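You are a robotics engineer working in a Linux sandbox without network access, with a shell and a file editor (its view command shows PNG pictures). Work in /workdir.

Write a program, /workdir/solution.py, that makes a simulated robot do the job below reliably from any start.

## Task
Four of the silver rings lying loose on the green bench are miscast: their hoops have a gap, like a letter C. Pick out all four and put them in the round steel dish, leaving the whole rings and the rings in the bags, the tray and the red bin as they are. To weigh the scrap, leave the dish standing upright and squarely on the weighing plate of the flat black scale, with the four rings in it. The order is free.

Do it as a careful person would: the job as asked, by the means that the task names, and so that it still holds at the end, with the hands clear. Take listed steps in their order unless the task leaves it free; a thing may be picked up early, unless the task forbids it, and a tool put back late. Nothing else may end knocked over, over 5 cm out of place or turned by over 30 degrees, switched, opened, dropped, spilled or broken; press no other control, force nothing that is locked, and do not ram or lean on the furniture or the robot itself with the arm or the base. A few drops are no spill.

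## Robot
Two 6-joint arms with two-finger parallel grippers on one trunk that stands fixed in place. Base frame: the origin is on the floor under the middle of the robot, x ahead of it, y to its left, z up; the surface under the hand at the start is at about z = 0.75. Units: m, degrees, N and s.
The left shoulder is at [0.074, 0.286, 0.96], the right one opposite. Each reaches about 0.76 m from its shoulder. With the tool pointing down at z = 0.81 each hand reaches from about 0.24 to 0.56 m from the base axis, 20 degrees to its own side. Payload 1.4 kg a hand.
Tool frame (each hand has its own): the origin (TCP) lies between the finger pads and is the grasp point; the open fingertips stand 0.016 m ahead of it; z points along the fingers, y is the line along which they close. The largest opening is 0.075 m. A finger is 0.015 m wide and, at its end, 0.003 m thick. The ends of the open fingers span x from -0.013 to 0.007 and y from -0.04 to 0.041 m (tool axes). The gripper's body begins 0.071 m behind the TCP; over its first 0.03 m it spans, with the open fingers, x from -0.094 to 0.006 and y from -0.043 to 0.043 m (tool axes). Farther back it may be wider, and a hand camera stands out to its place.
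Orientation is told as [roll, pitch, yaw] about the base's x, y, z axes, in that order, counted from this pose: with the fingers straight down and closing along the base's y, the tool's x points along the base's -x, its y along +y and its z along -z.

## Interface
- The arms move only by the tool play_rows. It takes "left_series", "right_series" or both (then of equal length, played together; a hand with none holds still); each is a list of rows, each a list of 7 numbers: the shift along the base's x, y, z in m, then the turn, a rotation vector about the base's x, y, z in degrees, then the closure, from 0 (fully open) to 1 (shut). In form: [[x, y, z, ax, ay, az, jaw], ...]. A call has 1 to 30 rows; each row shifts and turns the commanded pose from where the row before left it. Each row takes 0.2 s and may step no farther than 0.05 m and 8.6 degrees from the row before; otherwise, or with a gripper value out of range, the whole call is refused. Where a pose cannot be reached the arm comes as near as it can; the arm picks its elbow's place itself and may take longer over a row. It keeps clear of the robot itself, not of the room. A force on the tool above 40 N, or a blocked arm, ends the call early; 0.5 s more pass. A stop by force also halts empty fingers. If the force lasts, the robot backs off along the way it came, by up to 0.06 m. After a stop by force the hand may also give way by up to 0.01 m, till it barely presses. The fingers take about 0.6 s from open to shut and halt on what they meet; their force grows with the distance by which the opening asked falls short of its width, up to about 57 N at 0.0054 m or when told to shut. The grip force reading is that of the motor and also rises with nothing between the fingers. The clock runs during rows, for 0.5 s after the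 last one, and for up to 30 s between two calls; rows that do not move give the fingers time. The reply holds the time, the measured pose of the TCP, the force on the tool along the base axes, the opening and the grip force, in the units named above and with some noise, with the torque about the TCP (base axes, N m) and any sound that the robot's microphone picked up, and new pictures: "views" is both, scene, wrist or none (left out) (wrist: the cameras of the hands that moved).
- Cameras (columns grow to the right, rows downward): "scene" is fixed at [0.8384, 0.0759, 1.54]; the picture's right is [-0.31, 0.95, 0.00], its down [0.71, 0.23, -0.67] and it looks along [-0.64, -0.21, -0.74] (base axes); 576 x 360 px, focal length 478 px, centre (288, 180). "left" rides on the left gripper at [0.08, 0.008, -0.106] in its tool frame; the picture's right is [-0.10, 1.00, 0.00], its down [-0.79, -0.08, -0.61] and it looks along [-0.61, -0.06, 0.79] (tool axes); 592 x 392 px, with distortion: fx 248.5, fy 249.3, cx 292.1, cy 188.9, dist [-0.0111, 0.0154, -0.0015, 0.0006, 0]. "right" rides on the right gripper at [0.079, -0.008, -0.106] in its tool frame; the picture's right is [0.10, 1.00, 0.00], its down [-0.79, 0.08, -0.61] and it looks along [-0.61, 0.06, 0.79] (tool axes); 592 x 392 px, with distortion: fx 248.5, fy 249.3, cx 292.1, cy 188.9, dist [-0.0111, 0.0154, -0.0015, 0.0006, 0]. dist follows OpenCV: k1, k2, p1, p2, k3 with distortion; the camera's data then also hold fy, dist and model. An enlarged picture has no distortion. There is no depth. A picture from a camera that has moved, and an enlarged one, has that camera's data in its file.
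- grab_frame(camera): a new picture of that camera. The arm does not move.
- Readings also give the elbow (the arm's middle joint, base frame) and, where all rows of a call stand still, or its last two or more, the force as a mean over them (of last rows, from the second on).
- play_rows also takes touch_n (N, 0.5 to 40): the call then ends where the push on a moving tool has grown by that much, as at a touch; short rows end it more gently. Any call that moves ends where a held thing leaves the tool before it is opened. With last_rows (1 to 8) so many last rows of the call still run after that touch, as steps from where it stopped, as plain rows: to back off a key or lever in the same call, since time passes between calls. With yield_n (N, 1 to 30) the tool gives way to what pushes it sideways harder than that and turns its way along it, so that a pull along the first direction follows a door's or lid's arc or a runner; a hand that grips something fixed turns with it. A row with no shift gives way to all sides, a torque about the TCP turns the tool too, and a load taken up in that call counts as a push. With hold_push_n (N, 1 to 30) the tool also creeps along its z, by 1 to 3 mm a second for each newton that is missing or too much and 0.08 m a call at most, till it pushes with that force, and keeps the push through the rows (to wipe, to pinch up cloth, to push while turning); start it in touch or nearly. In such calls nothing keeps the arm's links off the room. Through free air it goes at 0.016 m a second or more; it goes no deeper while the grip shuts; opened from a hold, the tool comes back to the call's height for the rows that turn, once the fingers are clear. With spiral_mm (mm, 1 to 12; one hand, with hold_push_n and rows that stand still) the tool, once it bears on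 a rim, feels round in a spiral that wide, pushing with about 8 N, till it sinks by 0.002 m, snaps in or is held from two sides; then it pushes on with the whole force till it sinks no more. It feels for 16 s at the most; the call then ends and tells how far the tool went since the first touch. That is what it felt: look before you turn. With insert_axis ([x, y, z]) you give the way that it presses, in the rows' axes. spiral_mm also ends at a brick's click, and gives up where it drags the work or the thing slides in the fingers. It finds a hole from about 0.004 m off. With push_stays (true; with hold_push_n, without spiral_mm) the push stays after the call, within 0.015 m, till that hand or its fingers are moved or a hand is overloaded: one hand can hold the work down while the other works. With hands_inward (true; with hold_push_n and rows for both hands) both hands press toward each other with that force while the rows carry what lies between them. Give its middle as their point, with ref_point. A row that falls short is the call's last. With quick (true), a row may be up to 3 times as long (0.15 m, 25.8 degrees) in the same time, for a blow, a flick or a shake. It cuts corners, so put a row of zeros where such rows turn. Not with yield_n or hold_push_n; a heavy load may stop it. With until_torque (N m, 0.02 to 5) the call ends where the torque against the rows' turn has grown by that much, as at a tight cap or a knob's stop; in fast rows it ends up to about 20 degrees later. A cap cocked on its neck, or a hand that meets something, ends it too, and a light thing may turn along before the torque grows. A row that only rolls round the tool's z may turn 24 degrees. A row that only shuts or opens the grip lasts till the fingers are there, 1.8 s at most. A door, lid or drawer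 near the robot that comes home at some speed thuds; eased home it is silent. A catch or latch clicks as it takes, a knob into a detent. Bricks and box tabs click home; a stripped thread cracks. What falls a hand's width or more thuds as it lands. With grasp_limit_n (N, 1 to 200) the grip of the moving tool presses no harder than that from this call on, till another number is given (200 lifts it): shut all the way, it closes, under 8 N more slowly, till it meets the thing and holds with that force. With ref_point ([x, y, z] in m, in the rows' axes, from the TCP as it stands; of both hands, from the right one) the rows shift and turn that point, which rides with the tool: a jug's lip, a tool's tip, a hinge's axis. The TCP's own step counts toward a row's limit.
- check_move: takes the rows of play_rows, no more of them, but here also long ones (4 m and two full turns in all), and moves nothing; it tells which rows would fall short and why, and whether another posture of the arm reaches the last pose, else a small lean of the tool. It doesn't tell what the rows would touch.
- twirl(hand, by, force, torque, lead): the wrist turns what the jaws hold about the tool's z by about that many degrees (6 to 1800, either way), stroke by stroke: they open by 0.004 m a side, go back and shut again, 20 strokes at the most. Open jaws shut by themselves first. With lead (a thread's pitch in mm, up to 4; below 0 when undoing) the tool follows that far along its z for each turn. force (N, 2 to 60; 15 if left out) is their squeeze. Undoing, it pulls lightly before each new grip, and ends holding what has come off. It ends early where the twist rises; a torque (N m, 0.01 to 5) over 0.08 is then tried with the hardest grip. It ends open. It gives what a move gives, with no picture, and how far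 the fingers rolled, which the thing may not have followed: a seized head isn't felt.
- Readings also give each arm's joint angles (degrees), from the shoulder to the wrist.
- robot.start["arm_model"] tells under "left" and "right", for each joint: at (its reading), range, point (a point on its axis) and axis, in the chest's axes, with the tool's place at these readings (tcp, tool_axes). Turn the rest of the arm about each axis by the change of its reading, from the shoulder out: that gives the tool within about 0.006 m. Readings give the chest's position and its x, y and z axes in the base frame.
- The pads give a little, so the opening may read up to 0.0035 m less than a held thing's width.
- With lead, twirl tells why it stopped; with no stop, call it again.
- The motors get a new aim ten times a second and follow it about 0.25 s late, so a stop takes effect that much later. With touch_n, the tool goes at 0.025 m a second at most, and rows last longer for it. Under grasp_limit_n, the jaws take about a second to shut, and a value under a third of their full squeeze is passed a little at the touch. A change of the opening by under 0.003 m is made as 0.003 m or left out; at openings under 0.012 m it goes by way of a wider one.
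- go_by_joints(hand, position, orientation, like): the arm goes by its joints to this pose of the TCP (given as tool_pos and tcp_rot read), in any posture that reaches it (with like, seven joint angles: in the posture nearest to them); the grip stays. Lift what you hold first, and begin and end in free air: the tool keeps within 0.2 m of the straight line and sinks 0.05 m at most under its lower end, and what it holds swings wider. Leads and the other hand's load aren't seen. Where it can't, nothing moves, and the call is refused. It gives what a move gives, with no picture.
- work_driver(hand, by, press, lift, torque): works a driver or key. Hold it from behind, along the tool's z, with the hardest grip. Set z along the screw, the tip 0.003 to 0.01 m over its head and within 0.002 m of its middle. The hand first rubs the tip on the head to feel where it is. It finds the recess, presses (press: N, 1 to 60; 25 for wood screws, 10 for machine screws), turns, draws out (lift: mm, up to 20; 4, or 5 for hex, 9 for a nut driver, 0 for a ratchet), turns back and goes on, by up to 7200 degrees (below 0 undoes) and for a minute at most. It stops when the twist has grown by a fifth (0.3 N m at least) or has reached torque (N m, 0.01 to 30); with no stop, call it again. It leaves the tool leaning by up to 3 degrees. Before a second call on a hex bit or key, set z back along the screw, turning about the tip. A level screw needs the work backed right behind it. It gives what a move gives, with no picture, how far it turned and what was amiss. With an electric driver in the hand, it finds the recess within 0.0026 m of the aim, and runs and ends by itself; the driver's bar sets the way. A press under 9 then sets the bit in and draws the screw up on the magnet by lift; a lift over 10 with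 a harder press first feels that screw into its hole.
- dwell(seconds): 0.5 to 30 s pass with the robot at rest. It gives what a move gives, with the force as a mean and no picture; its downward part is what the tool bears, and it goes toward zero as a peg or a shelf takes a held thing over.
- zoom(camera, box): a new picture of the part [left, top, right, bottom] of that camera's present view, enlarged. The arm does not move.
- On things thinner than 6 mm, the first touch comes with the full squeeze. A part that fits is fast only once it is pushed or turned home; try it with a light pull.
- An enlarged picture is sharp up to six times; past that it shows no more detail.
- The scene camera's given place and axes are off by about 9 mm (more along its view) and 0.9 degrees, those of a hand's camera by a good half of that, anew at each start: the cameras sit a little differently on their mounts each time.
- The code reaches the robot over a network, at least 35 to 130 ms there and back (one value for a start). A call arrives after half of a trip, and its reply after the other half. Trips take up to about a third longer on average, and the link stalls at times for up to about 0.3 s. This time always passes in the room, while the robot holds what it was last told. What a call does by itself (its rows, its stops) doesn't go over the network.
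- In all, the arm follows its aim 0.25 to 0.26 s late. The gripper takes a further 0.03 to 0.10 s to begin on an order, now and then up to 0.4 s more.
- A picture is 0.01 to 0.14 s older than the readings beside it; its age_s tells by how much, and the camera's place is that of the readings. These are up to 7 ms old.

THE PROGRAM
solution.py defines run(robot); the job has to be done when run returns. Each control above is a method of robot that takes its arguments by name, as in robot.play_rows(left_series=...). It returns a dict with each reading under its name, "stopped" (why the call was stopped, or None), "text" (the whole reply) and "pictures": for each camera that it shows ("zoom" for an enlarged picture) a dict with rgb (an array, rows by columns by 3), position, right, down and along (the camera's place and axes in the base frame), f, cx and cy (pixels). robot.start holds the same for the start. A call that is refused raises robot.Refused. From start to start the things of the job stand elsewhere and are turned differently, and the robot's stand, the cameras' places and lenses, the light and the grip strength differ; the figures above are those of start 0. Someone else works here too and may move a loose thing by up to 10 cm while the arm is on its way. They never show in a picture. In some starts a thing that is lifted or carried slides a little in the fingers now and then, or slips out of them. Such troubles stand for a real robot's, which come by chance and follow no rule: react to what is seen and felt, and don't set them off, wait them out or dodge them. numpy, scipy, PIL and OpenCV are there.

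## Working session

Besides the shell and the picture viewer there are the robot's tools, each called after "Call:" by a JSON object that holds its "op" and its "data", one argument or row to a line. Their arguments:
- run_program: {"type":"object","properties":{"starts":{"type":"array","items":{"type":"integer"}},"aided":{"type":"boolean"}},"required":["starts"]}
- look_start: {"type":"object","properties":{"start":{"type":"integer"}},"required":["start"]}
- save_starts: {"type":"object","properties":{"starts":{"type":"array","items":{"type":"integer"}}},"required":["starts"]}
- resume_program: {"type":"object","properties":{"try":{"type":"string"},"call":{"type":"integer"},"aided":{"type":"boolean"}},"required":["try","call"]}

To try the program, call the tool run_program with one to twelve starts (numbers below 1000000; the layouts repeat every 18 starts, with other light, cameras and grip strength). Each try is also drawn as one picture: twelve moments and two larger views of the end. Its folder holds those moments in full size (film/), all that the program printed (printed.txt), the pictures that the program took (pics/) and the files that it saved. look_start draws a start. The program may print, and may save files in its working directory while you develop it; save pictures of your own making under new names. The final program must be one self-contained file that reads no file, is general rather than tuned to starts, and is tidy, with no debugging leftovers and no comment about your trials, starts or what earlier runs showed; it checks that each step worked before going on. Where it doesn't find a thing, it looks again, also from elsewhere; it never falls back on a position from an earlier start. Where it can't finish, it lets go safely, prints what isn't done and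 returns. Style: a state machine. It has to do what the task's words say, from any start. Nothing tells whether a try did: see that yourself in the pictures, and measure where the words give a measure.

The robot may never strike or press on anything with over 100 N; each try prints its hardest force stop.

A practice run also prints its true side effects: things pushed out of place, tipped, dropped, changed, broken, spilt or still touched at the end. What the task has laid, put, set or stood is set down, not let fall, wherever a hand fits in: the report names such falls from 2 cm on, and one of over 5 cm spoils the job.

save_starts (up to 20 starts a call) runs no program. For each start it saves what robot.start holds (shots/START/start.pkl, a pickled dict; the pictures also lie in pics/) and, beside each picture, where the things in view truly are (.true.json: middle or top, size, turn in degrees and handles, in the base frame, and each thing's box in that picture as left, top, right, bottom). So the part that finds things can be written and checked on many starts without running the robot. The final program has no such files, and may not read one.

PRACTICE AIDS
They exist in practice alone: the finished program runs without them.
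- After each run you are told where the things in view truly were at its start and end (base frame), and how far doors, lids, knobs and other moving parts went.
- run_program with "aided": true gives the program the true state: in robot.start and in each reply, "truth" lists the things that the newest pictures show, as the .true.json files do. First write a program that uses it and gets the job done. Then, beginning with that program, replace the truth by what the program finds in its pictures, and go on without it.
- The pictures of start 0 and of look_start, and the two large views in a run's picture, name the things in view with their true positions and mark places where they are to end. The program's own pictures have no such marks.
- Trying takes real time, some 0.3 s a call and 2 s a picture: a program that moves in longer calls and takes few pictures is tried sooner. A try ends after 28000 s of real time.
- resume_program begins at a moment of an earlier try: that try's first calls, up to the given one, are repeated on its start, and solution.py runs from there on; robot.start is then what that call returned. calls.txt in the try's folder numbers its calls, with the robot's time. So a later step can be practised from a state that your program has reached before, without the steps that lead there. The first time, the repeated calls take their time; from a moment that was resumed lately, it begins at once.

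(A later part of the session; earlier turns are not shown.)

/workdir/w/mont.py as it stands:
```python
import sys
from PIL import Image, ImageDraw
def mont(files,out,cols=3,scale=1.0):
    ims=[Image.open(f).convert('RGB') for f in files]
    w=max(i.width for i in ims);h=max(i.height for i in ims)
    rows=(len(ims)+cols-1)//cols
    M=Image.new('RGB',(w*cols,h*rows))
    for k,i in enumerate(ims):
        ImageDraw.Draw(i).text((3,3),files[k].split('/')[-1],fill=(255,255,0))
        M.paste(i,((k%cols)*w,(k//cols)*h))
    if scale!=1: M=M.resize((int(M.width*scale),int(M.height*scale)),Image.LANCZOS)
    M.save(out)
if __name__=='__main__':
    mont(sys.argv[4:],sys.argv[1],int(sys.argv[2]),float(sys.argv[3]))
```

View /workdir/w/a.png

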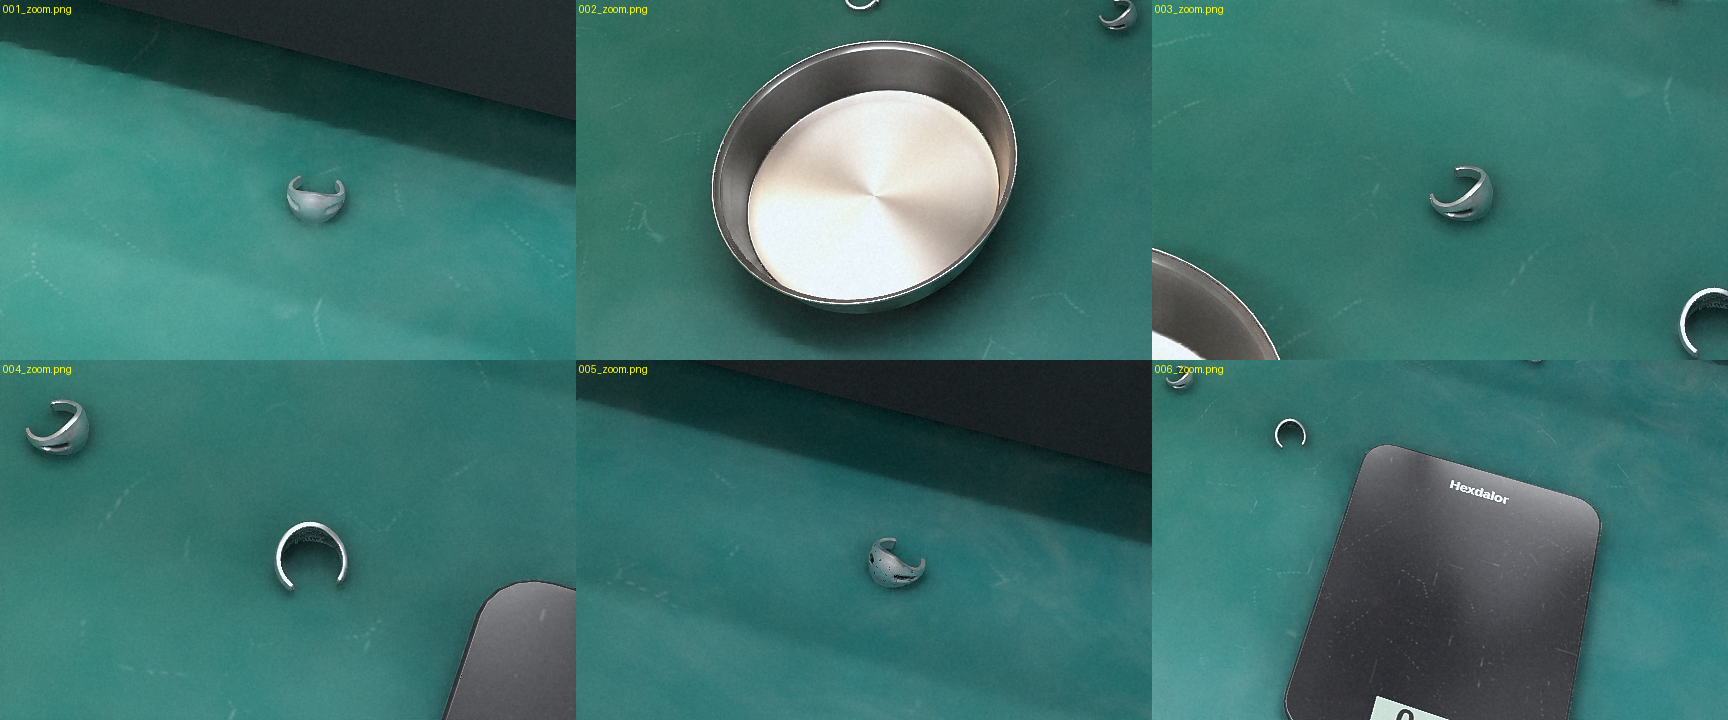

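View /workdir/w/b.png

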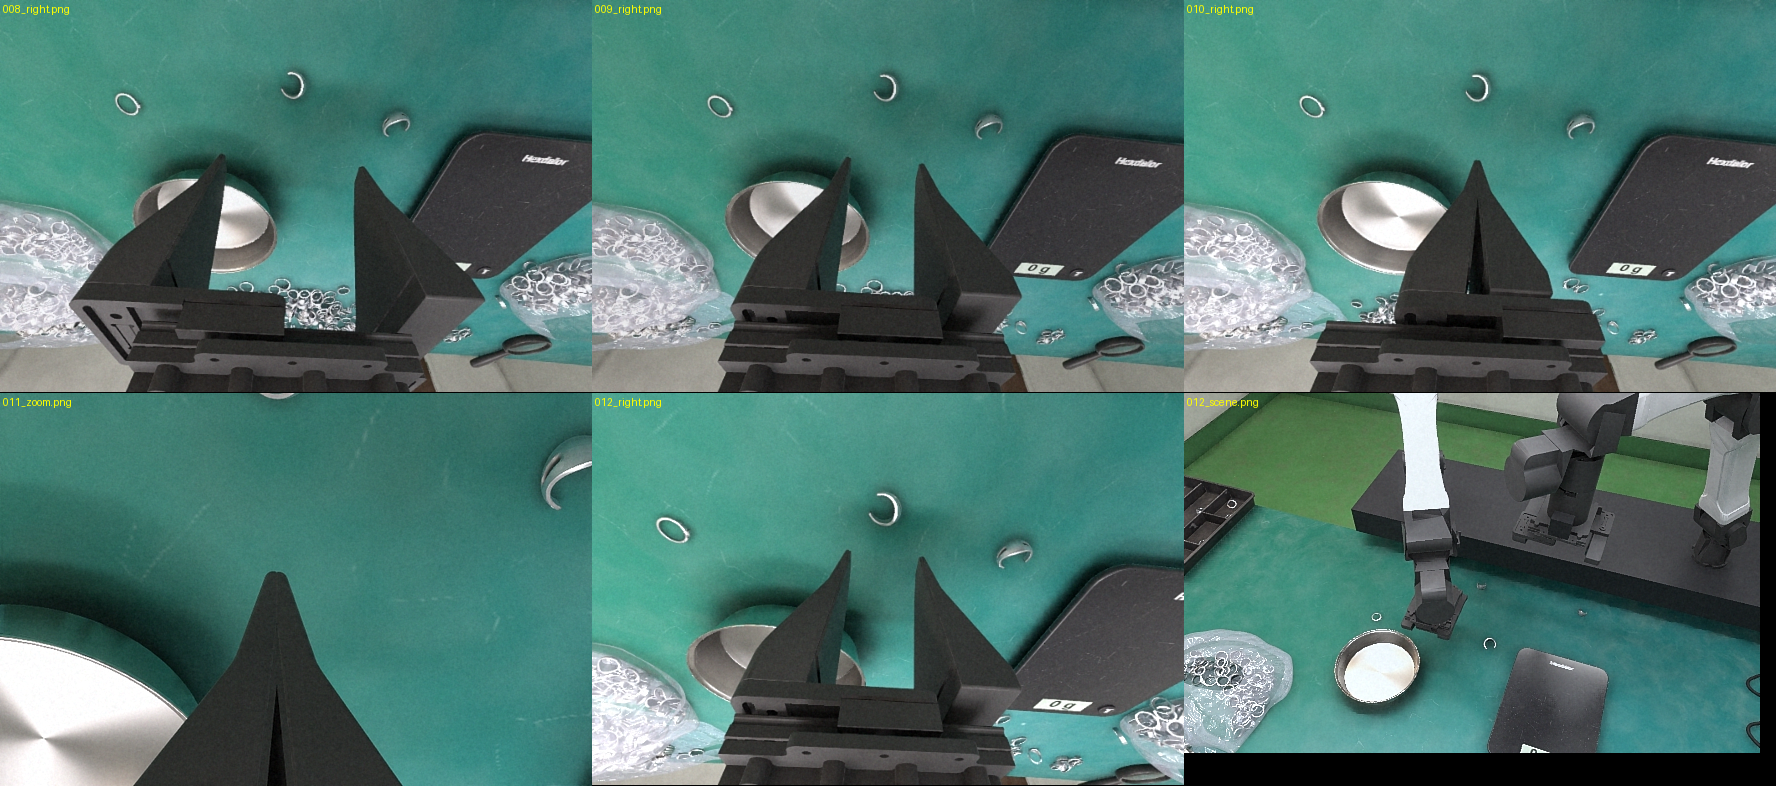

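```bash
cd /workdir; cat > w/pnp0.py <<'EOF'
import pickle,json,numpy as np,cv2
from scipy.optimize import least_squares
from scipy.spatial.transform import Rotation as Rot
np.set_printoptions(precision=1,suppress=True,linewidth=150)
for i in range(18):
    s=pickle.load(open(f'shots/{i}/start.pkl','rb'))
    line=f'{i:2d} '
    for c in ('left','right','scene'):
        p=s['pictures'][c]
        T=json.load(open(f'shots/{i}/pics/000_{c}.true.json'))['things']
        X=[];U=[]
        for t in T:
            if 'ring' in t['name'] and 'box' in t:
                b=t['box']
                if b[0]<0 or b[1]<0 or b[2]>590: continue
                X.append(t['centre']);U.append([(b[0]+b[2])/2,(b[1]+b[3])/2])
        X=np.array(X);U=np.array(U)
        if len(X)<4: line+=f' {c} few';continue
        R0=np.stack([p['right'],p['down'],p['along']],1)
        K=np.array([[p['f'],0,p['cx']],[0,p.get('fy',p['f']),p['cy']],[0,0,1]])
        def f(q):
            R=Rot.from_rotvec(q[:3]).as_matrix()@R0
            d=(X-p['position']-q[3:])@R
            u,_=cv2.projectPoints(d,np.zeros(3),np.zeros(3),K,np.array(p.get('dist',np.zeros(5)),float))
            return np.r_[(u[:,0]-U).ravel(),q[3:]/0.03]
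        r=least_squares(f,np.zeros(6),loss='soft_l1')
        line+=f" | {c[0]} n={len(X)} rot {np.degrees(r.x[:3])} pos {r.x[3:]*1000} rms {np.sqrt(np.mean(r.fun**2)):.1f}"
    print(line)
EOF
python3 w/pnp0.py; python3 -c "
import cv2,scipy,numpy;print(cv2.__version__,scipy.__version__,numpy.__version__)"; python3 -c "
import pkgutil;print([m.name for m in pkgutil.iter_modules() if 'site-packages' in str(m.module_finder)])"
```

```text
 0  | l n=11 rot [-2.2 -2.7 -3. ] pos [-21.9   1.1   0.2] rms 0.3 | r n=9 rot [-1.3 -1.2  1.1] pos [ 2.3  2.1 -2.2] rms 0.2 | s n=10 rot [-0.1  0.1  0.9] pos [-9.1  0.3 -8.6] rms 0.2
 1  | l n=4 rot [-2.1 -0.9  0.2] pos [ 1.7 -8.4  5.3] rms 0.1 | r n=11 rot [ 0.4 -1.1 -6.1] pos [-2.7 10.9 -2.9] rms 0.3 | s n=5 rot [-0.4 -1.   0.6] pos [-0.4 -9.7  2.5] rms 0.2
 2  | l n=11 rot [ 1.2  0.3 -2. ] pos [-2.7  3.1  3.6] rms 0.3 | r n=6 rot [ 1.1  0.3 -1.3] pos [-6.7 -9.8  8. ] rms 0.2 | s n=12 rot [-1.4  1.2  0.9] pos [ -5.1   6.2 -13.5] rms 0.2
 3  | l n=9 rot [1.  0.1 0.6] pos [-3.6 -0.4 -0. ] rms 0.3 | r n=9 rot [ 3.6 -2.2  0.9] pos [ 0.2 -4.3 -4.2] rms 0.4 | s n=4 rot [ 0.1 -0.2 -1.3] pos [ 5.  -2.1  9.5] rms 0.2
 4  | l n=10 rot [ 2.3  0.8 -3.4] pos [ 4.7 11.8 -3.3] rms 0.4 | r n=12 rot [-3.1 -0.1  0.2] pos [-3.1  3.6  6.7] rms 0.3 | s n=4 rot [-0.2 -0.2 -0.2] pos [-9.6  5.7 -6.9] rms 0.2
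 5  | l n=5 rot [5.4 1.8 1.1] pos [ 1.6 -0.5  9.8] rms 0.3 | r n=7 rot [ 2.  -0.8 -0.6] pos [-1.  -6.7  3. ] rms 0.3 | s n=6 rot [-0.5  0.3 -0.7] pos [1.8 2.3 6.7] rms 0.2
 6  | l n=11 rot [ 0.6 -2.5  0.3] pos [  1.7 -15.3 -10.6] rms 0.5 | r n=11 rot [ 0.2 -0.9 -1.9] pos [-7.4  3.7 -4.9] rms 0.5 | s n=9 rot [ 0.6  0.4 -0.4] pos [6.1 2.9 5.9] rms 0.2
 7  | l n=5 rot [ 1.2 -1.3 -1.6] pos [ 0.3  3.5 -4.8] rms 0.1 | r n=10 rot [ 0.4  2.6 -3.5] pos [-2.9 15.1 14.9] rms 0.4 scene few
 8  | l n=5 rot [1.1 0.4 1.1] pos [ 4.9 -3.3 -3.6] rms 0.3 | r n=12 rot [0.1 2.3 3.4] pos [  5.4 -15.7   4.8] rms 0.5 | s n=5 rot [-0.8  0.3 -0.7] pos [6.5 4.4 0.6] rms 0.3
 9  | l n=9 rot [-0.4  3.8  1.7] pos [8.7 4.3 0.5] rms 0.3 | r n=8 rot [-0.9 -1.2 -1.5] pos [ 4.9  3.2 -6.1] rms 0.5 | s n=11 rot [-0.  -0.4  1.1] pos [-13.1  13.1  -9.5] rms 0.2
10  | l n=7 rot [-1.6  0.9 -1.8] pos [-3.4  5.9  8. ] rms 0.2 | r n=12 rot [-1.2  1.3  0.2] pos [ 2.8 -5.  -2.1] rms 0.4 | s n=8 rot [ 0.8  0.3 -0.3] pos [ 1.1 -4.1  5.6] rms 0.2
11  | l n=10 rot [ 3.4  1.1 -5.3] pos [ 2.7  7.8 10.9] rms 0.3 | r n=11 rot [-2.   1.9  2.6] pos [  4.8 -10.9   7.2] rms 0.3 | s n=5 rot [-0.4  0.9 -0.1] pos [ 6.8 -8.2  1.9] rms 0.3
12  | l n=10 rot [ 3.8 -0.4 -3.2] pos [  9.6   1.7 -13.6] rms 0.3 | r n=7 rot [-1.6 -2.5  1.5] pos [ 3.3  1.5 -8. ] rms 0.2 | s n=9 rot [0.3 0.  0.3] pos [-2.5 -6.7  1.3] rms 0.2
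13  | l n=10 rot [-0.8 -0.7  0.3] pos [ 2.5 -9.3 -1.2] rms 0.5 | r n=9 rot [ 1.9 -2.3 -1.5] pos [-0.7  4.4  4.6] rms 0.4 | s n=7 rot [-0.2 -0.2  0.4] pos [1.2 5.7 2.6] rms 0.2
14  | l n=5 rot [-3.1  1.2  0.8] pos [10.1  0.9  0.7] rms 0.2 | r n=12 rot [-1.6 -2.3  1.1] pos [ 0.1  6.2 -9.3] rms 0.3 scene few
15  | l n=5 rot [ 0.1 -1.3  0.8] pos [ 1.1 -6.  -9.7] rms 0.2 | r n=12 rot [-1.   2.8  2.1] pos [ 6.2 -1.8  1.7] rms 0.4 | s n=11 rot [-0.2  0.1  0.1] pos [13.1  8.  -1.1] rms 0.4
16  | l n=5 rot [ 0.9 -1.   0.3] pos [ -4.6  -0.2 -10.3] rms 0.4 | r n=12 rot [-0.5  0.3  0.6] pos [ 3.4 -2.4 -0.7] rms 0.3 | s n=10 rot [-0.3  1.3 -1. ] pos [ 14.2  -2.8 -10. ] rms 0.6
17  | l n=13 rot [-0.6 -1.5  3.9] pos [ -6.1 -12.1  -7.1] rms 0.4 | r n=6 rot [ 0.2  1.1 -3.5] pos [-9.1  2.8  9.1] rms 0.4 | s n=13 rot [ 0.1 -0.3  0.1] pos [-8.   4.7 -7.7] rms 0.3
4.12.0 1.16.1 2.3.5
['OpenGL', 'PIL', 'absl', 'etils', 'fsspec', 'glfw', 'importlib_resources', 'mujoco', 'numpy', 'scipy', 'typing_extensions', 'zipp']
```

```bash
cd /workdir; head -c 900 runs/002_start0/printed.txt; echo; cat > w/kin.py <<'EOF'
import numpy as np
from scipy.spatial.transform import Rotation as Rot
DOWN=np.diag([-1.,1,-1])
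def rpy2R(rpy): return Rot.from_euler('xyz',rpy,degrees=True).as_matrix()@DOWN
def fk(m,q,chest=(0,0,0.96)):
    R=np.eye(3);t=np.zeros(3)
    for j in range(7):
        a=np.array(m['axis'][j],float)
        if not a.any(): continue
        a/=np.linalg.norm(a)
        Rj=Rot.from_rotvec(a*np.radians(q[j]-m['at'][j])).as_matrix()
        p=np.array(m['point'][j])
        t=t+R@(p-Rj@p);R=R@Rj
    return R@np.array(m['tcp'])+t+chest, R@np.array(m['tool_axes']).T
EOF
cat > solution.py <<'EOF'
import numpy as np, pickle
from scipy.spatial.transform import Rotation as Rot
DOWN=np.diag([-1.,1,-1])
def rpy2R(rpy): return Rot.from_euler('xyz',rpy,degrees=True).as_matrix()@DOWN
def run(robot):
    log=[robot.start]
    st={'r':robot.start}
    def move(h,p,R,views='none',jaw=0.4):
        r=st['r']
        d=np.array(p)-r[h+'_tool_pos']; w=Rot.from_matrix(R@rpy2R(r[h+'_tcp_rot']).T).as_rotvec(degrees=True)
        n=int(max(np.linalg.norm(d)/0.035,np.linalg.norm(w)/8,1))+1
        rows=[list(d/n)+list(w/n)+[jaw]]*n+[[0]*6+[jaw]]*2
        r=robot.play_rows(**{h+'_series':rows},views=views)
        r['hand']=h;r['goal']=(p,R);r['rows']=rows
        st['r']=r
        print(h,np.round(p,3),'err',np.round((np.array(r[h+'_tool_pos'])-p)*1000,1),np.round(Rot.from_matrix(R@rpy2R(r[h+'_tcp_rot']).T).as_rotvec(degrees=True),1),r[h+'_joint angles'],r[h+'_ft_force'],r['stopped'])
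        log.append(r)
    def ori(yaw,tilt=0,az=0):
        return Rot.from_rotvec(np.radians(tilt)*np.array([np.sin(np.radians(az)),-np.cos(np.radians(az)),0])).as_matrix()@Rot.from_euler('z',yaw,degrees=True).as_matrix()@DOWN
    move('left',[0.28,0.28,1.05],ori(0))
    seq=[([.3,-.15,1.0],0,0),([.3,-.15,.92],0,0),([.3,-.15,.84],0,0),([.3,-.15,.8],0,0),([.3,-.13,.8],0,0),([.3,-.15,.8],0,0),([.32,-.15,.8],0,0),([.3,-.15,.8],0,0),([.3,-.15,.86],0,0),
      ([.3,-.15,.86],40,0),([.3,-.15,.86],-40,0),([.3,-.15,.86],0,-15),([.3,-.15,.86],0,15),([.25,-.05,.86],0,0),([.25,.05,.86],0,0),([.25,.05,.86],50,0),([.35,0,.86],20,0),([.4,-.1,.86],0,0),([.4,-.25,.86],0,0),([.3,-.25,.86],0,0),([.3,-.25,.95],0,0),([.4,.05,.9],0,20),([.3,0.05,1.0],0,0),([.3,-.15,1.0],0,0)]
    for p,yaw,tilt in seq:
        az=np.degrees(np.arctan2(p[1]+.3,p[0]-.06))
        move('right',p,ori(yaw,tilt,az),'wrist')
    pickle.dump(log,open('log.pkl','wb'))
EOF
```

```text
['stopped', 'text', 'clock', 'left_tool_pos', 'left_tcp_rot', 'left_ft_force', 'left_torque', 'left_width', 'left_grip_force', 'left_joint angles', 'left_elbow', 'right_tool_pos', 'right_tcp_rot', 'right_ft_force', 'right_torque', 'right_width', 'right_grip_force', 'right_joint angles', 'right_elbow', 'chest position', 'chest axes', 'truth', 'pictures', 'arm_model']
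[{'name': 'miscast open ring', 'centre': [0.192, -0.124, 0.754], 'size': [0.019, 0.02, 0.013], 'yaw': 10.0, 'tilt': 14, 'foot_top_z': [0.746, 0.763]}, {'name': 'steel weighing dish', 'centre': [0.458, -0.232, 0.771], 'size': [0.15, 0.146, 0.042], 'yaw': -57.0, 'tilt': 0, 'foot_top_z': [0.75, 0.792]}, {'name': 'miscast open ring', 'centre': [0.306, -0.158, 0.754], 'size': [0.019, 0.02, 0.013], 'yaw': 73.0, 'tilt': 14, 'foot_top_z': [0.746, 0.763]}, {'name': 'miscast open ring', 'centre': [0.328, -0.062, 0.754], 'size': [0.021,
```

Call:
{"op": "run_program", "data": {
  "starts": [1,11],
  "aided": true
}}

```text
start 1: the program ran to its end; ended at 45 s after 25 calls; force stops 0; side effects: none; picture: runs/003_start1/film.png
truly, at the start (base frame, m): miscast open ring middle [0.411, -0.054, 0.754], turned 14.0 degrees; steel weighing dish middle [0.576, -0.117, 0.771], turned -4.0 degrees; miscast open ring middle [0.355, 0.091, 0.754], turned -11.0 degrees; miscast open ring middle [0.388, -0.102, 0.754], turned 154.0 degrees; miscast open ring middle [0.23, 0.073, 0.754], turned 76.0 degrees; bench scale pan top [0.512, 0.13, 0.768], turned 90.0 degrees; slim ring middle [0.44, -0.249, 0.752], turned 90.0 degrees; bench scale middle [0.53, 0.13, 0.759], turned 90.0 degrees; bench scale tare button middle [0.616, 0.185, 0.769], slid to -0.0 (shut 0.0, open 0.002); faceted band ring middle [0.614, 0.261, 0.759], turned -20.0 degrees; faceted band ring middle [0.598, 0.309, 0.757], turned -83.0 degrees; faceted band ring middle [0.607, 0.302, 0.756], turned -31.0 degrees; faceted band ring middle [0.621, 0.297, 0.767], turned -58.0 degrees; faceted band ring middle [0.623, 0.292, 0.763], turned 12.0 degrees; faceted band ring middle [0.623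, 0.305, 0.767], turned 132.0 degrees; faceted band ring middle [0.632, 0.28, 0.759], turned -42.0 degrees
truly, at the end (base frame, m): miscast open ring middle [0.411, -0.054, 0.754], turned 14.0 degrees; steel weighing dish middle [0.576, -0.117, 0.771], turned -4.0 degrees; miscast open ring middle [0.355, 0.091, 0.754], turned -11.0 degrees; miscast open ring middle [0.388, -0.102, 0.754], turned 154.0 degrees; miscast open ring middle [0.23, 0.073, 0.754], turned 76.0 degrees; bench scale pan top [0.512, 0.13, 0.768], turned 90.0 degrees; slim ring middle [0.44, -0.249, 0.752], turned 90.0 degrees; bench scale middle [0.53, 0.13, 0.759], turned 90.0 degrees; faceted band ring middle [0.598, 0.309, 0.757], turned -83.0 degrees; inspection lamp cord middle [0.4, 0.546, 0.754]; bench scale tare button middle [0.616, 0.185, 0.769], slid to -0.0 (shut 0.0, open 0.002); faceted band ring middle [0.607, 0.302, 0.756], turned -31.0 degrees; faceted band ring middle [0.614, 0.261, 0.759], turned -20.0 degrees; faceted band ring middle [0.621, 0.297, 0.767], turned -58.0 degrees; faceted band ring middle [0.607, 0.34, 0.759], turned -65.0 degrees; faceted band ring middle [0.623, 0.305, 0.767], turned 132.0 degrees
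truly, parts that move: bench scale tare button slides from 0 (shut) to 2 (open) mm: -0 at the start, -0 to -0 on the way, -0 at the end
 -0.4] [30.7, 26.2, 0.0, 116.9, 37.0, 90.0, 30.3] [-2.1, -2.4, 2.1] None
right [ 0.3  -0.15  0.8 ] err [-0.9  1.2 -3.5] [ 0.6 -0.9  0.4] [28.1, 25.2, 0.0, 118.8, 37.1, 90.1, 28.5] [2.2, 2.2, -1.2] None
right [ 0.32 -0.15  0.8 ] err [0.5 1.  5.2] [-0.5  1.1 -0.1] [26.4, 25.5, 0.0, 115.3, 38.0, 90.0, 26.2] [-3.8, -0.7, 0.4] None
right [ 0.3  -0.15  0.8 ] err [-0.1 -2.9 -3.1] [ 0.5 -1.1 -0.5] [27.4, 25.1, 0.0, 118.8, 37.2, 89.9, 27.0] [2.7, 0.7, -1.7] None
right [ 0.3  -0.15  0.86] err [-4.   0.8 -2.6] [-0.1  0.1  0.2] [28.2, 16.1, 0.0, 115.0, 48.8, 90.0, 28.4] [0.4, -0.1, -1.9] None
right [ 0.3  -0.15  0.86] err [3.5 0.2 4.1] [-0.4  0.3  0.8] [32.6, 17.5, 0.0, 111.4, 50.6, 89.9, -6.6] [-2.2, -2.1, -0.3] None
right [ 0.3  -0.15  0.86] err [-0.9  1.1 -2.3] [ 0.  -0.4 -1.2] [24.2, 13.1, 0.0, 119.0, 48.4, 89.9, 63.0] [1.7, 1.8, -0.1] None
right [ 0.3  -0.15  0.86] err [0.8 0.4 3.2] [-0.8  0.8  1.4] [27.9, 29.1, 0.0, 98.9, 65.9, 90.4, 29.3] [-3.9, -1.9, -0.2] None
right [ 0.3  -0.15  0.86] err [ 0.7  0.5 -2.4] [ 1.2 -0.6 -0.5] [27.6, 5.0, 0.0, 127.9, 33.1, 89.5, 27.0] [2.4, 2.1, 0.0] None
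right [ 0.25 -0.05  0.86] err [ 0.9 -3.1  2.5] [-0.4  0.7 -0.1] [46.6, 19.6, 0.0, 108.9, 50.8, 90.3, 46.5] [-2.8, -3.3, -0.5] None
right [0.25 0.05 0.86] err [-0.8 -0.9 -1.3] [-0.   0.1 -0.2] [56.3, 36.7, 0.0, 83.7, 59.5, 90.0, 56.1] [-2.5, -5.2, -0.6] None
right [0.25 0.05 0.86] err [-0.6  2.2  2.2] [-0.   0.3  0.9] [60.6, 41.9, 0.0, 74.2, 63.8, 90.3, 11.5] [-2.8, -4.4, -0.5] None
right [0.35 0.   0.86] err [1.1 0.  1.4] [-0.   0.1 -0.9] [43.5, 45.8, 0.0, 67.6, 66.5, 90.0, 22.6] [-1.7, -2.2, 0.1] None
right [ 0.4  -0.1   0.86] err [-1.4  0.4 -7. ] [ 0.4 -1.1 -0. ] [27.6, 41.1, 0.0, 78.0, 62.1, 89.8, 27.6] [4.8, 2.7, 0.0] None
right [ 0.4  -0.25  0.86] err [ 0.9 -2.5  0. ] [-0.  -0.2  0.4] [7.0, 30.1, 0.0, 94.2, 55.9, 90.0, 7.4] [5.2, 1.0, 0.1] None
right [ 0.3  -0.25  0.86] err [-1.6  0.1  1.9] [-0.2  0.2 -0.1] [10.0, 9.4, 0.0, 122.3, 48.1, 89.8, 9.9] [3.5, -0.5, -0.9] None
right [ 0.3  -0.25  0.95] err [-0.5  0.  -3. ] [-0.1 -0.2 -0.1] [9.9, 4.1, 0.0, 107.9, 68.2, 89.9, 9.8] [-0.7, -0.4, -1.9] None
right [0.4  0.05 0.9 ] err [-1.   1.2  9.1] [-0.1  0.4 -0.2] [42.2, 38.1, 0.0, 70.7, 50.8, 88.9, 42.1] [-4.0, -5.0, -1.2] None
right [0.3  0.05 1.  ] err [ 22.1   1.  -21. ] [-3.7  3.4  0.1] [49.0, 43.6, 0.0, 44.1, 87.2, 90.2, 49.0] [-0.8, -1.8, -0.5] None
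right [ 0.3  -0.15  1.  ] err [ 2.   2.1 -3.9] [ 0.5 -0.   0.4] [28.2, 11.6, 0.0, 88.1, 80.5, 90.5, 28.6] [1.6, 1.3, -0.8] None

start 11: the program ran to its end; ended at 44 s after 25 calls; force stops 0; side effects: none; picture: runs/003_start11/film.png
truly, at the start (base frame, m): miscast open ring middle [0.39, -0.038, 0.754], turned 53.0 degrees; steel weighing dish middle [0.482, -0.179, 0.771], turned -176.0 degrees; miscast open ring middle [0.326, -0.057, 0.754], turned 38.0 degrees; miscast open ring middle [0.246, 0.025, 0.754], turned 60.0 degrees; miscast open ring middle [0.28, -0.047, 0.754], turned -140.0 degrees; bench scale pan top [0.462, 0.13, 0.768], turned 90.0 degrees; slim ring middle [0.39, -0.249, 0.752], turned 90.0 degrees; bench scale middle [0.48, 0.13, 0.759], turned 90.0 degrees; bench scale tare button middle [0.566, 0.185, 0.769], slid to -0.0 (shut 0.0, open 0.002); small signet ring middle [0.568, -0.383, 0.755], turned -38.0 degrees; slim ring middle [0.586, -0.369, 0.756], turned -109.0 degrees; small signet ring middle [0.598, -0.365, 0.753], turned 124.0 degrees; slim ring middle [0.556, -0.411, 0.752], turned 112.0 degrees; small signet ring middle [0.597, -0.373, 0.762], turned -27.0 degrees; small signet ring middle [0.666, -0.087, 0.753], turned 46.0 degrees; faceted band ring middle [0.564, 0.261, 0.759], turned -20.0 degrees
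truly, at the end (base frame, m): miscast open ring middle [0.39, -0.038, 0.754], turned 53.0 degrees; steel weighing dish middle [0.482, -0.179, 0.771], turned -176.0 degrees; miscast open ring middle [0.326, -0.057, 0.754], turned 38.0 degrees; miscast open ring middle [0.246, 0.025, 0.754], turned 60.0 degrees; miscast open ring middle [0.28, -0.047, 0.754], turned -140.0 degrees; bench scale pan top [0.462, 0.13, 0.768], turned 90.0 degrees; slim ring middle [0.39, -0.249, 0.752], turned 90.0 degrees; bench scale middle [0.48, 0.13, 0.759], turned 90.0 degrees; bench scale tare button middle [0.566, 0.185, 0.769], slid to -0.0 (shut 0.0, open 0.002); faceted band ring middle [0.564, 0.261, 0.759], turned -20.0 degrees; faceted band ring middle [0.548, 0.309, 0.757], turned -83.0 degrees; faceted band ring middle [0.557, 0.302, 0.756], turned -31.0 degrees; faceted band ring middle [0.571, 0.297, 0.767], turned -58.0 degrees; faceted band ring middle [0.573, 0.291, 0.763], turned 12.0 degrees; faceted band ring middle [0.573, 0.305, 0.767], turned 132.0 degrees; small signet ring middle [0.568, -0.383, 0.755], turned -38.0 degrees
truly, parts that move: bench scale tare button slides from 0 (shut) to 2 (open) mm: -0 at the start, -0 to -0 on the way, -0 at the end
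2 -0.5 -0.2] [30.4, 25.8, 0.0, 117.1, 37.5, 89.9, 30.2] [-2.3, -1.7, 1.3] None
right [ 0.3  -0.15  0.8 ] err [-1.3  1.4 -3.7] [ 0.5 -1.  -0.1] [28.2, 25.3, 0.0, 118.7, 37.1, 90.0, 28.1] [1.9, 1.6, -1.0] None
right [ 0.32 -0.15  0.8 ] err [0.1 1.3 4.1] [-0.5  1.3  0.1] [26.5, 25.4, 0.0, 115.7, 37.5, 90.1, 26.6] [-2.3, -1.1, 0.9] None
right [ 0.3  -0.15  0.8 ] err [-0.5 -4.2 -4. ] [ 0.7 -1.1 -0. ] [27.3, 25.1, 0.0, 119.1, 37.1, 90.1, 27.2] [2.5, 0.4, -2.3] None
right [ 0.3  -0.15  0.86] err [-0.4  0.4 -2.8] [-0.   0.1 -0.3] [28.0, 16.8, 0.0, 114.1, 49.0, 90.1, 27.8] [2.0, -0.1, -2.8] None
right [ 0.3  -0.15  0.86] err [1.4 0.9 5.5] [-0.5  0.5  0.7] [32.9, 16.9, 0.0, 111.8, 50.7, 89.8, -6.4] [-0.6, -1.8, -0.4] None
right [ 0.3  -0.15  0.86] err [ 0.4  0.4 -2.6] [-0.2 -0.2 -0.8] [23.9, 13.0, 0.0, 119.1, 48.1, 89.7, 63.2] [3.2, 1.6, -0.5] None
right [ 0.3  -0.15  0.86] err [0.3 0.1 2. ] [-0.8  0.5  1. ] [27.9, 29.3, 0.0, 98.9, 66.0, 90.4, 28.9] [-2.6, -2.4, -0.4] None
right [ 0.3  -0.15  0.86] err [-0.2  0.4 -0.9] [ 1.  -0.7 -0.2] [27.6, 4.6, 0.0, 128.0, 33.5, 89.4, 27.5] [3.1, 2.3, -0.2] None
right [ 0.25 -0.05  0.86] err [-1.6 -0.3  1.1] [-0.7  0.9 -0.4] [47.2, 19.4, 0.0, 109.4, 50.0, 90.2, 46.8] [-1.5, -2.5, -0.3] None
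right [0.25 0.05 0.86] err [3.  0.3 2.1] [-0.  -0.2  0.3] [55.9, 37.4, 0.0, 81.9, 60.8, 89.9, 56.1] [-2.4, -5.0, -0.5] None
right [0.25 0.05 0.86] err [2.1 0.3 0.9] [ 0.1 -0.2 43.2] [56.4, 38.3, 0.0, 80.6, 61.2, 89.9, 49.6] [-0.3, -0.1, 0.2] None
right [0.35 0.   0.86] err [-1.3 -0.1  0.9] [-0.   0.4 -0.3] [43.8, 45.1, 0.0, 68.9, 65.7, 90.3, 23.5] [-4.2, -3.8, 0.7] None
right [ 0.4  -0.1   0.86] err [-0.9 -0.9 -7.7] [ 0.7 -0.8 -0.8] [27.6, 41.1, 0.0, 78.2, 61.8, 90.3, 26.8] [5.2, 3.2, 0.7] None
right [ 0.4  -0.25  0.86] err [ 0.9 -1.   1.6] [ 0.1 -0.5  0.7] [7.2, 30.2, 0.0, 93.6, 56.6, 90.0, 7.9] [5.2, 0.9, -1.0] None
right [ 0.3  -0.25  0.86] err [-0.3  0.4  3.1] [-0.1  0.2 -0.1] [10.1, 9.6, 0.0, 121.8, 48.4, 89.9, 9.9] [4.1, -0.3, 0.0] None
right [ 0.3  -0.25  0.95] err [-0.2 -0.1 -3. ] [-0.1  0.1 -0.1] [9.9, 3.9, 0.0, 108.1, 67.8, 89.9, 9.8] [0.1, -0.3, -1.6] None
right [0.4  0.05 0.9 ] err [-0.6  2.3  6.9] [-0.8  0.6 -0.3] [42.1, 37.9, 0.0, 71.9, 49.3, 88.4, 42.1] [-0.4, -0.5, 0.5] None
right [0.3  0.05 1.  ] err [ 26.3   1.5 -24.5] [-4.1  3.8  0.2] [48.6, 43.4, 0.0, 45.2, 85.8, 90.1, 48.8] [-7.2, -9.1, -4.8] None
right [ 0.3  -0.15  1.  ] err [ 0.2 -1.3 -2.2] [ 1.2 -1.   0.2] [27.9, 12.0, 0.0, 87.4, 81.9, 90.6, 28.0] [4.1, 3.3, 2.5] None
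```

```bash
cd /workdir; ls runs/003_start11 runs/003_start11/pics | head -20; python3 -c "
import pickle
L=pickle.load(open('runs/003_start11/log.pkl','rb'))
print(L[17]['text']);print(L[17].keys()); print(L[5]['truth'][:2]); print(L[5]['pictures']['right'].keys()); print(L[24]['text'][:600])
"
```

```text
runs/003_start11:
calls.txt
film
film.png
log.pkl
pics
printed.txt
solution.py

runs/003_start11/pics:
000_left.json
000_left.png
000_right.json
000_right.png
000_scene.json
000_scene.png
002_right.json
002_right.png
003_right.json
003_right.png
clock: 28.3
left_tool_pos: [0.2661, 0.1646, 1.0356]
left_tcp_rot: [-0.7, -0.3, 0.1]
left_ft_force: [1.5, -2.2, 1.6]
left_torque: [-0.03, -0.03, 0.03]
left_width: 0.0451
left_grip_force: 0.0
left_joint angles: [28.1, 3.3, 0.0, 88.5, 87.6, 89.5, 28.2]
left_elbow: [0.091, 0.2829, 1.2239]
right_tool_pos: [0.2521, 0.0503, 0.8609]
right_tcp_rot: [0.0, 0.2, 6.8]
right_ft_force: [-0.3, -0.1, 0.2]
right_torque: [-0.04, 0.04, -0.02]
right_width: 0.0451
right_grip_force: 0.1
right_joint angles: [56.4, 38.3, 0.0, 80.6, 61.2, 89.9, 49.6]
right_elbow: [0.1618, -0.1469, 1.1669]
right hand out of reach, approached as far as the arm can: row 2 (row 2: the arm would meet the other arm; short by 0.001 m and 7.0 degrees)
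right joints allow a turn about the tool's z of: [60.0, 0.0]
chest position: [-0.0, 0.0, 0.96]
chest axes: [[1.0, 0.0, 0.0], [0.0, 1.0, 0.0], [0.0, 0.0, 1.0]]
dict_keys(['stopped', 'text', 'clock', 'left_tool_pos', 'left_tcp_rot', 'left_ft_force', 'left_torque', 'left_width', 'left_grip_force', 'left_joint angles', 'left_elbow', 'right_tool_pos', 'right_tcp_rot', 'right_ft_force', 'right_torque', 'right_width', 'right_grip_force', 'right_joint angles', 'right_elbow', 'right hand out of reach, approached as far as the arm can', "right joints allow a turn about the tool's z of", 'chest position', 'chest axes', 'truth', 'pictures', 'hand', 'goal', 'rows'])
[{'name': 'miscast open ring', 'centre': [0.39, -0.038, 0.754], 'size': [0.019, 0.02, 0.013], 'yaw': 53.0, 'tilt': 14, 'foot_top_z': [0.746, 0.763]}, {'name': 'steel weighing dish', 'centre': [0.482, -0.179, 0.771], 'size': [0.15, 0.146, 0.042], 'yaw': -176.0, 'tilt': 0, 'foot_top_z': [0.75, 0.792]}]
dict_keys(['position', 'right', 'down', 'along', 'f', 'cx', 'cy', 'fy', 'dist', 'model', 'age_s', 'rgb'])
clock: 41.8
left_tool_pos: [0.2659, 0.1648, 1.0355]
left_tcp_rot: [-0.7, -0.3, 0.1]
left_ft_force: [1.8, -0.6, 1.3]
left_torque: [-0.01, 0.02, 0.04]
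left_width: 0.0451
left_grip_force: 0.0
left_joint angles: [28.1, 3.3, 0.0, 88.6, 87.6, 89.5, 28.2]
left_elbow: [0.091, 0.2839, 1.2241]
right_tool_pos: [0.3263, 0.0515, 0.9755]
right_tcp_rot: [4.1, -3.8, -0.3]
right_ft_force: [-7.2, -9.1, -4.8]
right_torque: [0.13, -0.08, 0.01]
right_width: 0.0451
right_grip_force: 0.0
right_joint angles: [48.6, 43.4, 0.0, 45.2, 85.8, 90.1, 48.8]
right_elbow: [0.1928, -0.149, 1.1521]
right hand out of reach, appro
```

```bash
cd /workdir; P=runs/003_start11/pics; python3 w/mont.py w/a.png 3 1 $P/002_right.png $P/003_right.png $P/005_right.png $P/013_right.png $P/018_right.png $P/023_right.png
```

```text
Traceback (most recent call last):
  File "/workdir/w/mont.py", line 14, in <module>
    mont(sys.argv[4:],sys.argv[1],int(sys.argv[2]),float(sys.argv[3]))
    ~~~~^^^^^^^^^^^^^^^^^^^^^^^^^^^^^^^^^^^^^^^^^^^^^^^^^^^^^^^^^^^^^^
  File "/workdir/w/mont.py", line 4, in mont
    ims=[Image.open(f).convert('RGB') for f in files]
         ~~~~~~~~~~^^^
FileNotFoundError: [Errno 2] No such file or directory: 'runs/003_start11/pics/005_right.png'
```

View /workdir/w/a.png

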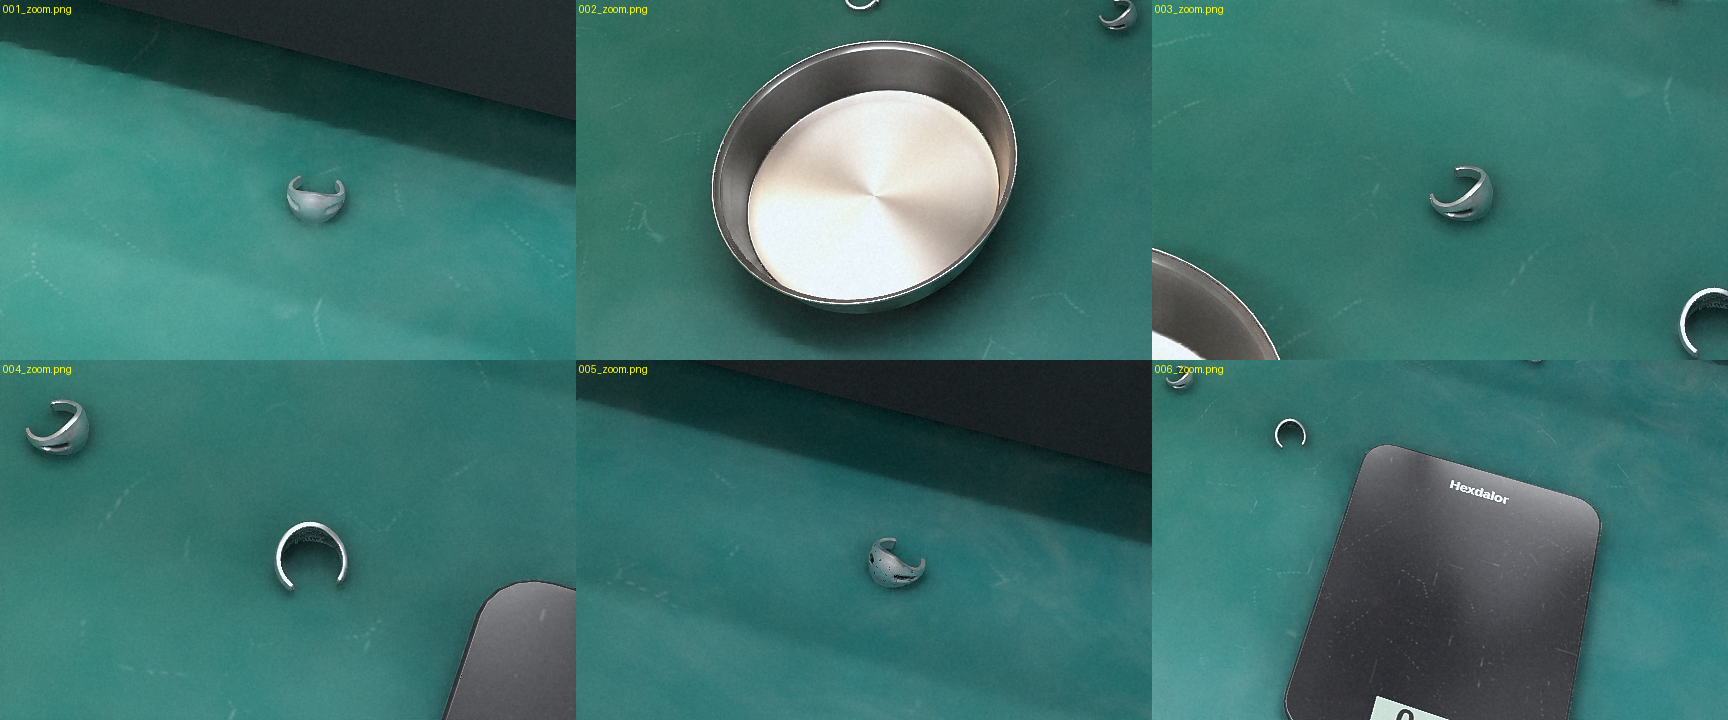

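```bash
cd /workdir; ls runs/003_start11/pics/*.png | wc -l; cat >> w/mont.py <<'EOF'
def grid(arrs,out,cols=3,scale=1.0,labels=None):
    import numpy as np
    ims=[Image.fromarray(np.ascontiguousarray(a).astype('uint8')).convert('RGB') for a in arrs]
    w=max(i.width for i in ims);h=max(i.height for i in ims)
    rows=(len(ims)+cols-1)//cols
    M=Image.new('RGB',(w*cols,h*rows))
    for k,i in enumerate(ims):
        ImageDraw.Draw(i).text((3,3),str(labels[k] if labels else k),fill=(255,255,0))
        M.paste(i,((k%cols)*w,(k//cols)*h))
    if scale!=1: M=M.resize((int(M.width*scale),int(M.height*scale)),Image.LANCZOS)
    M.save(out)
EOF
cd w; python3 -c "
import pickle;from mont import *
L=pickle.load(open('../runs/003_start11/log.pkl','rb'))
grid([L[i]['pictures']['right']['rgb'] for i in (2,3,5,13,18,23)],'a.png')"
```

```text
27
```

View /workdir/w/a.png

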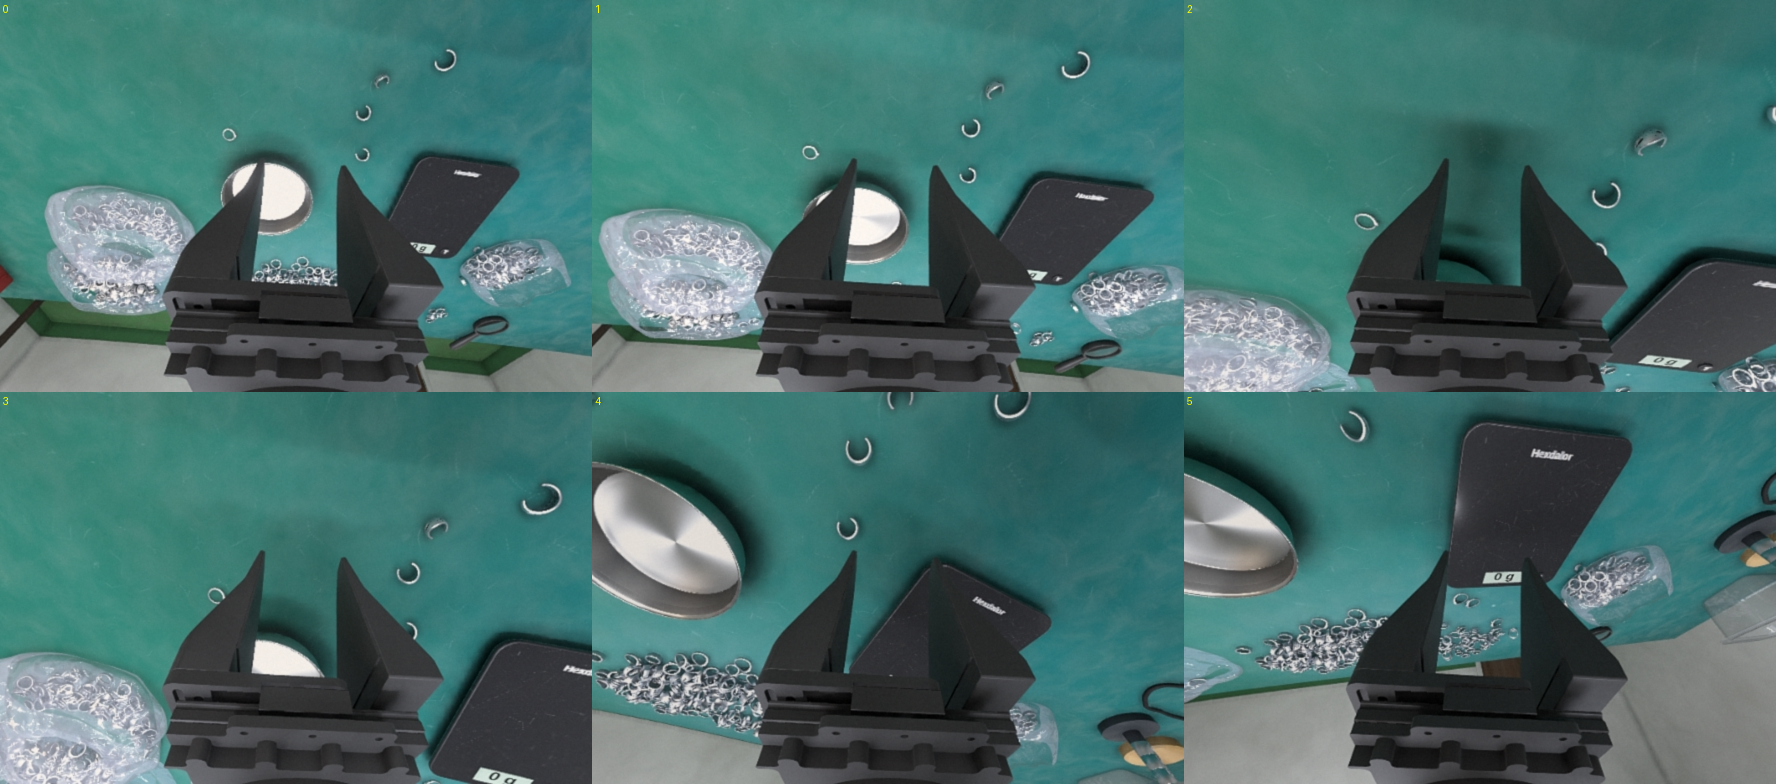

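```bash
cd /workdir/w; python3 -c "
import pickle,numpy as np,cv2;from mont import *
A=[]
for i,c in ((0,'left'),(3,'right'),(7,'right'),(12,'left'),(16,'right'),(17,'left'),(1,'scene'),(8,'scene'),(12,'scene')):
    s=pickle.load(open(f'../shots/{i}/start.pkl','rb'))
    im=s['pictures'][c]['rgb'].astype('float32')
    im=cv2.GaussianBlur(im,(0,0),0.6)
    r=(im[...,0]+4)/(np.maximum(im[...,1],im[...,2])+4)
    A.append(cv2.applyColorMap(np.clip(r*230,0,255).astype('uint8'),cv2.COLORMAP_TURBO)[...,::-1])
grid(A,'a.png')"
```

```text
(no output)
```

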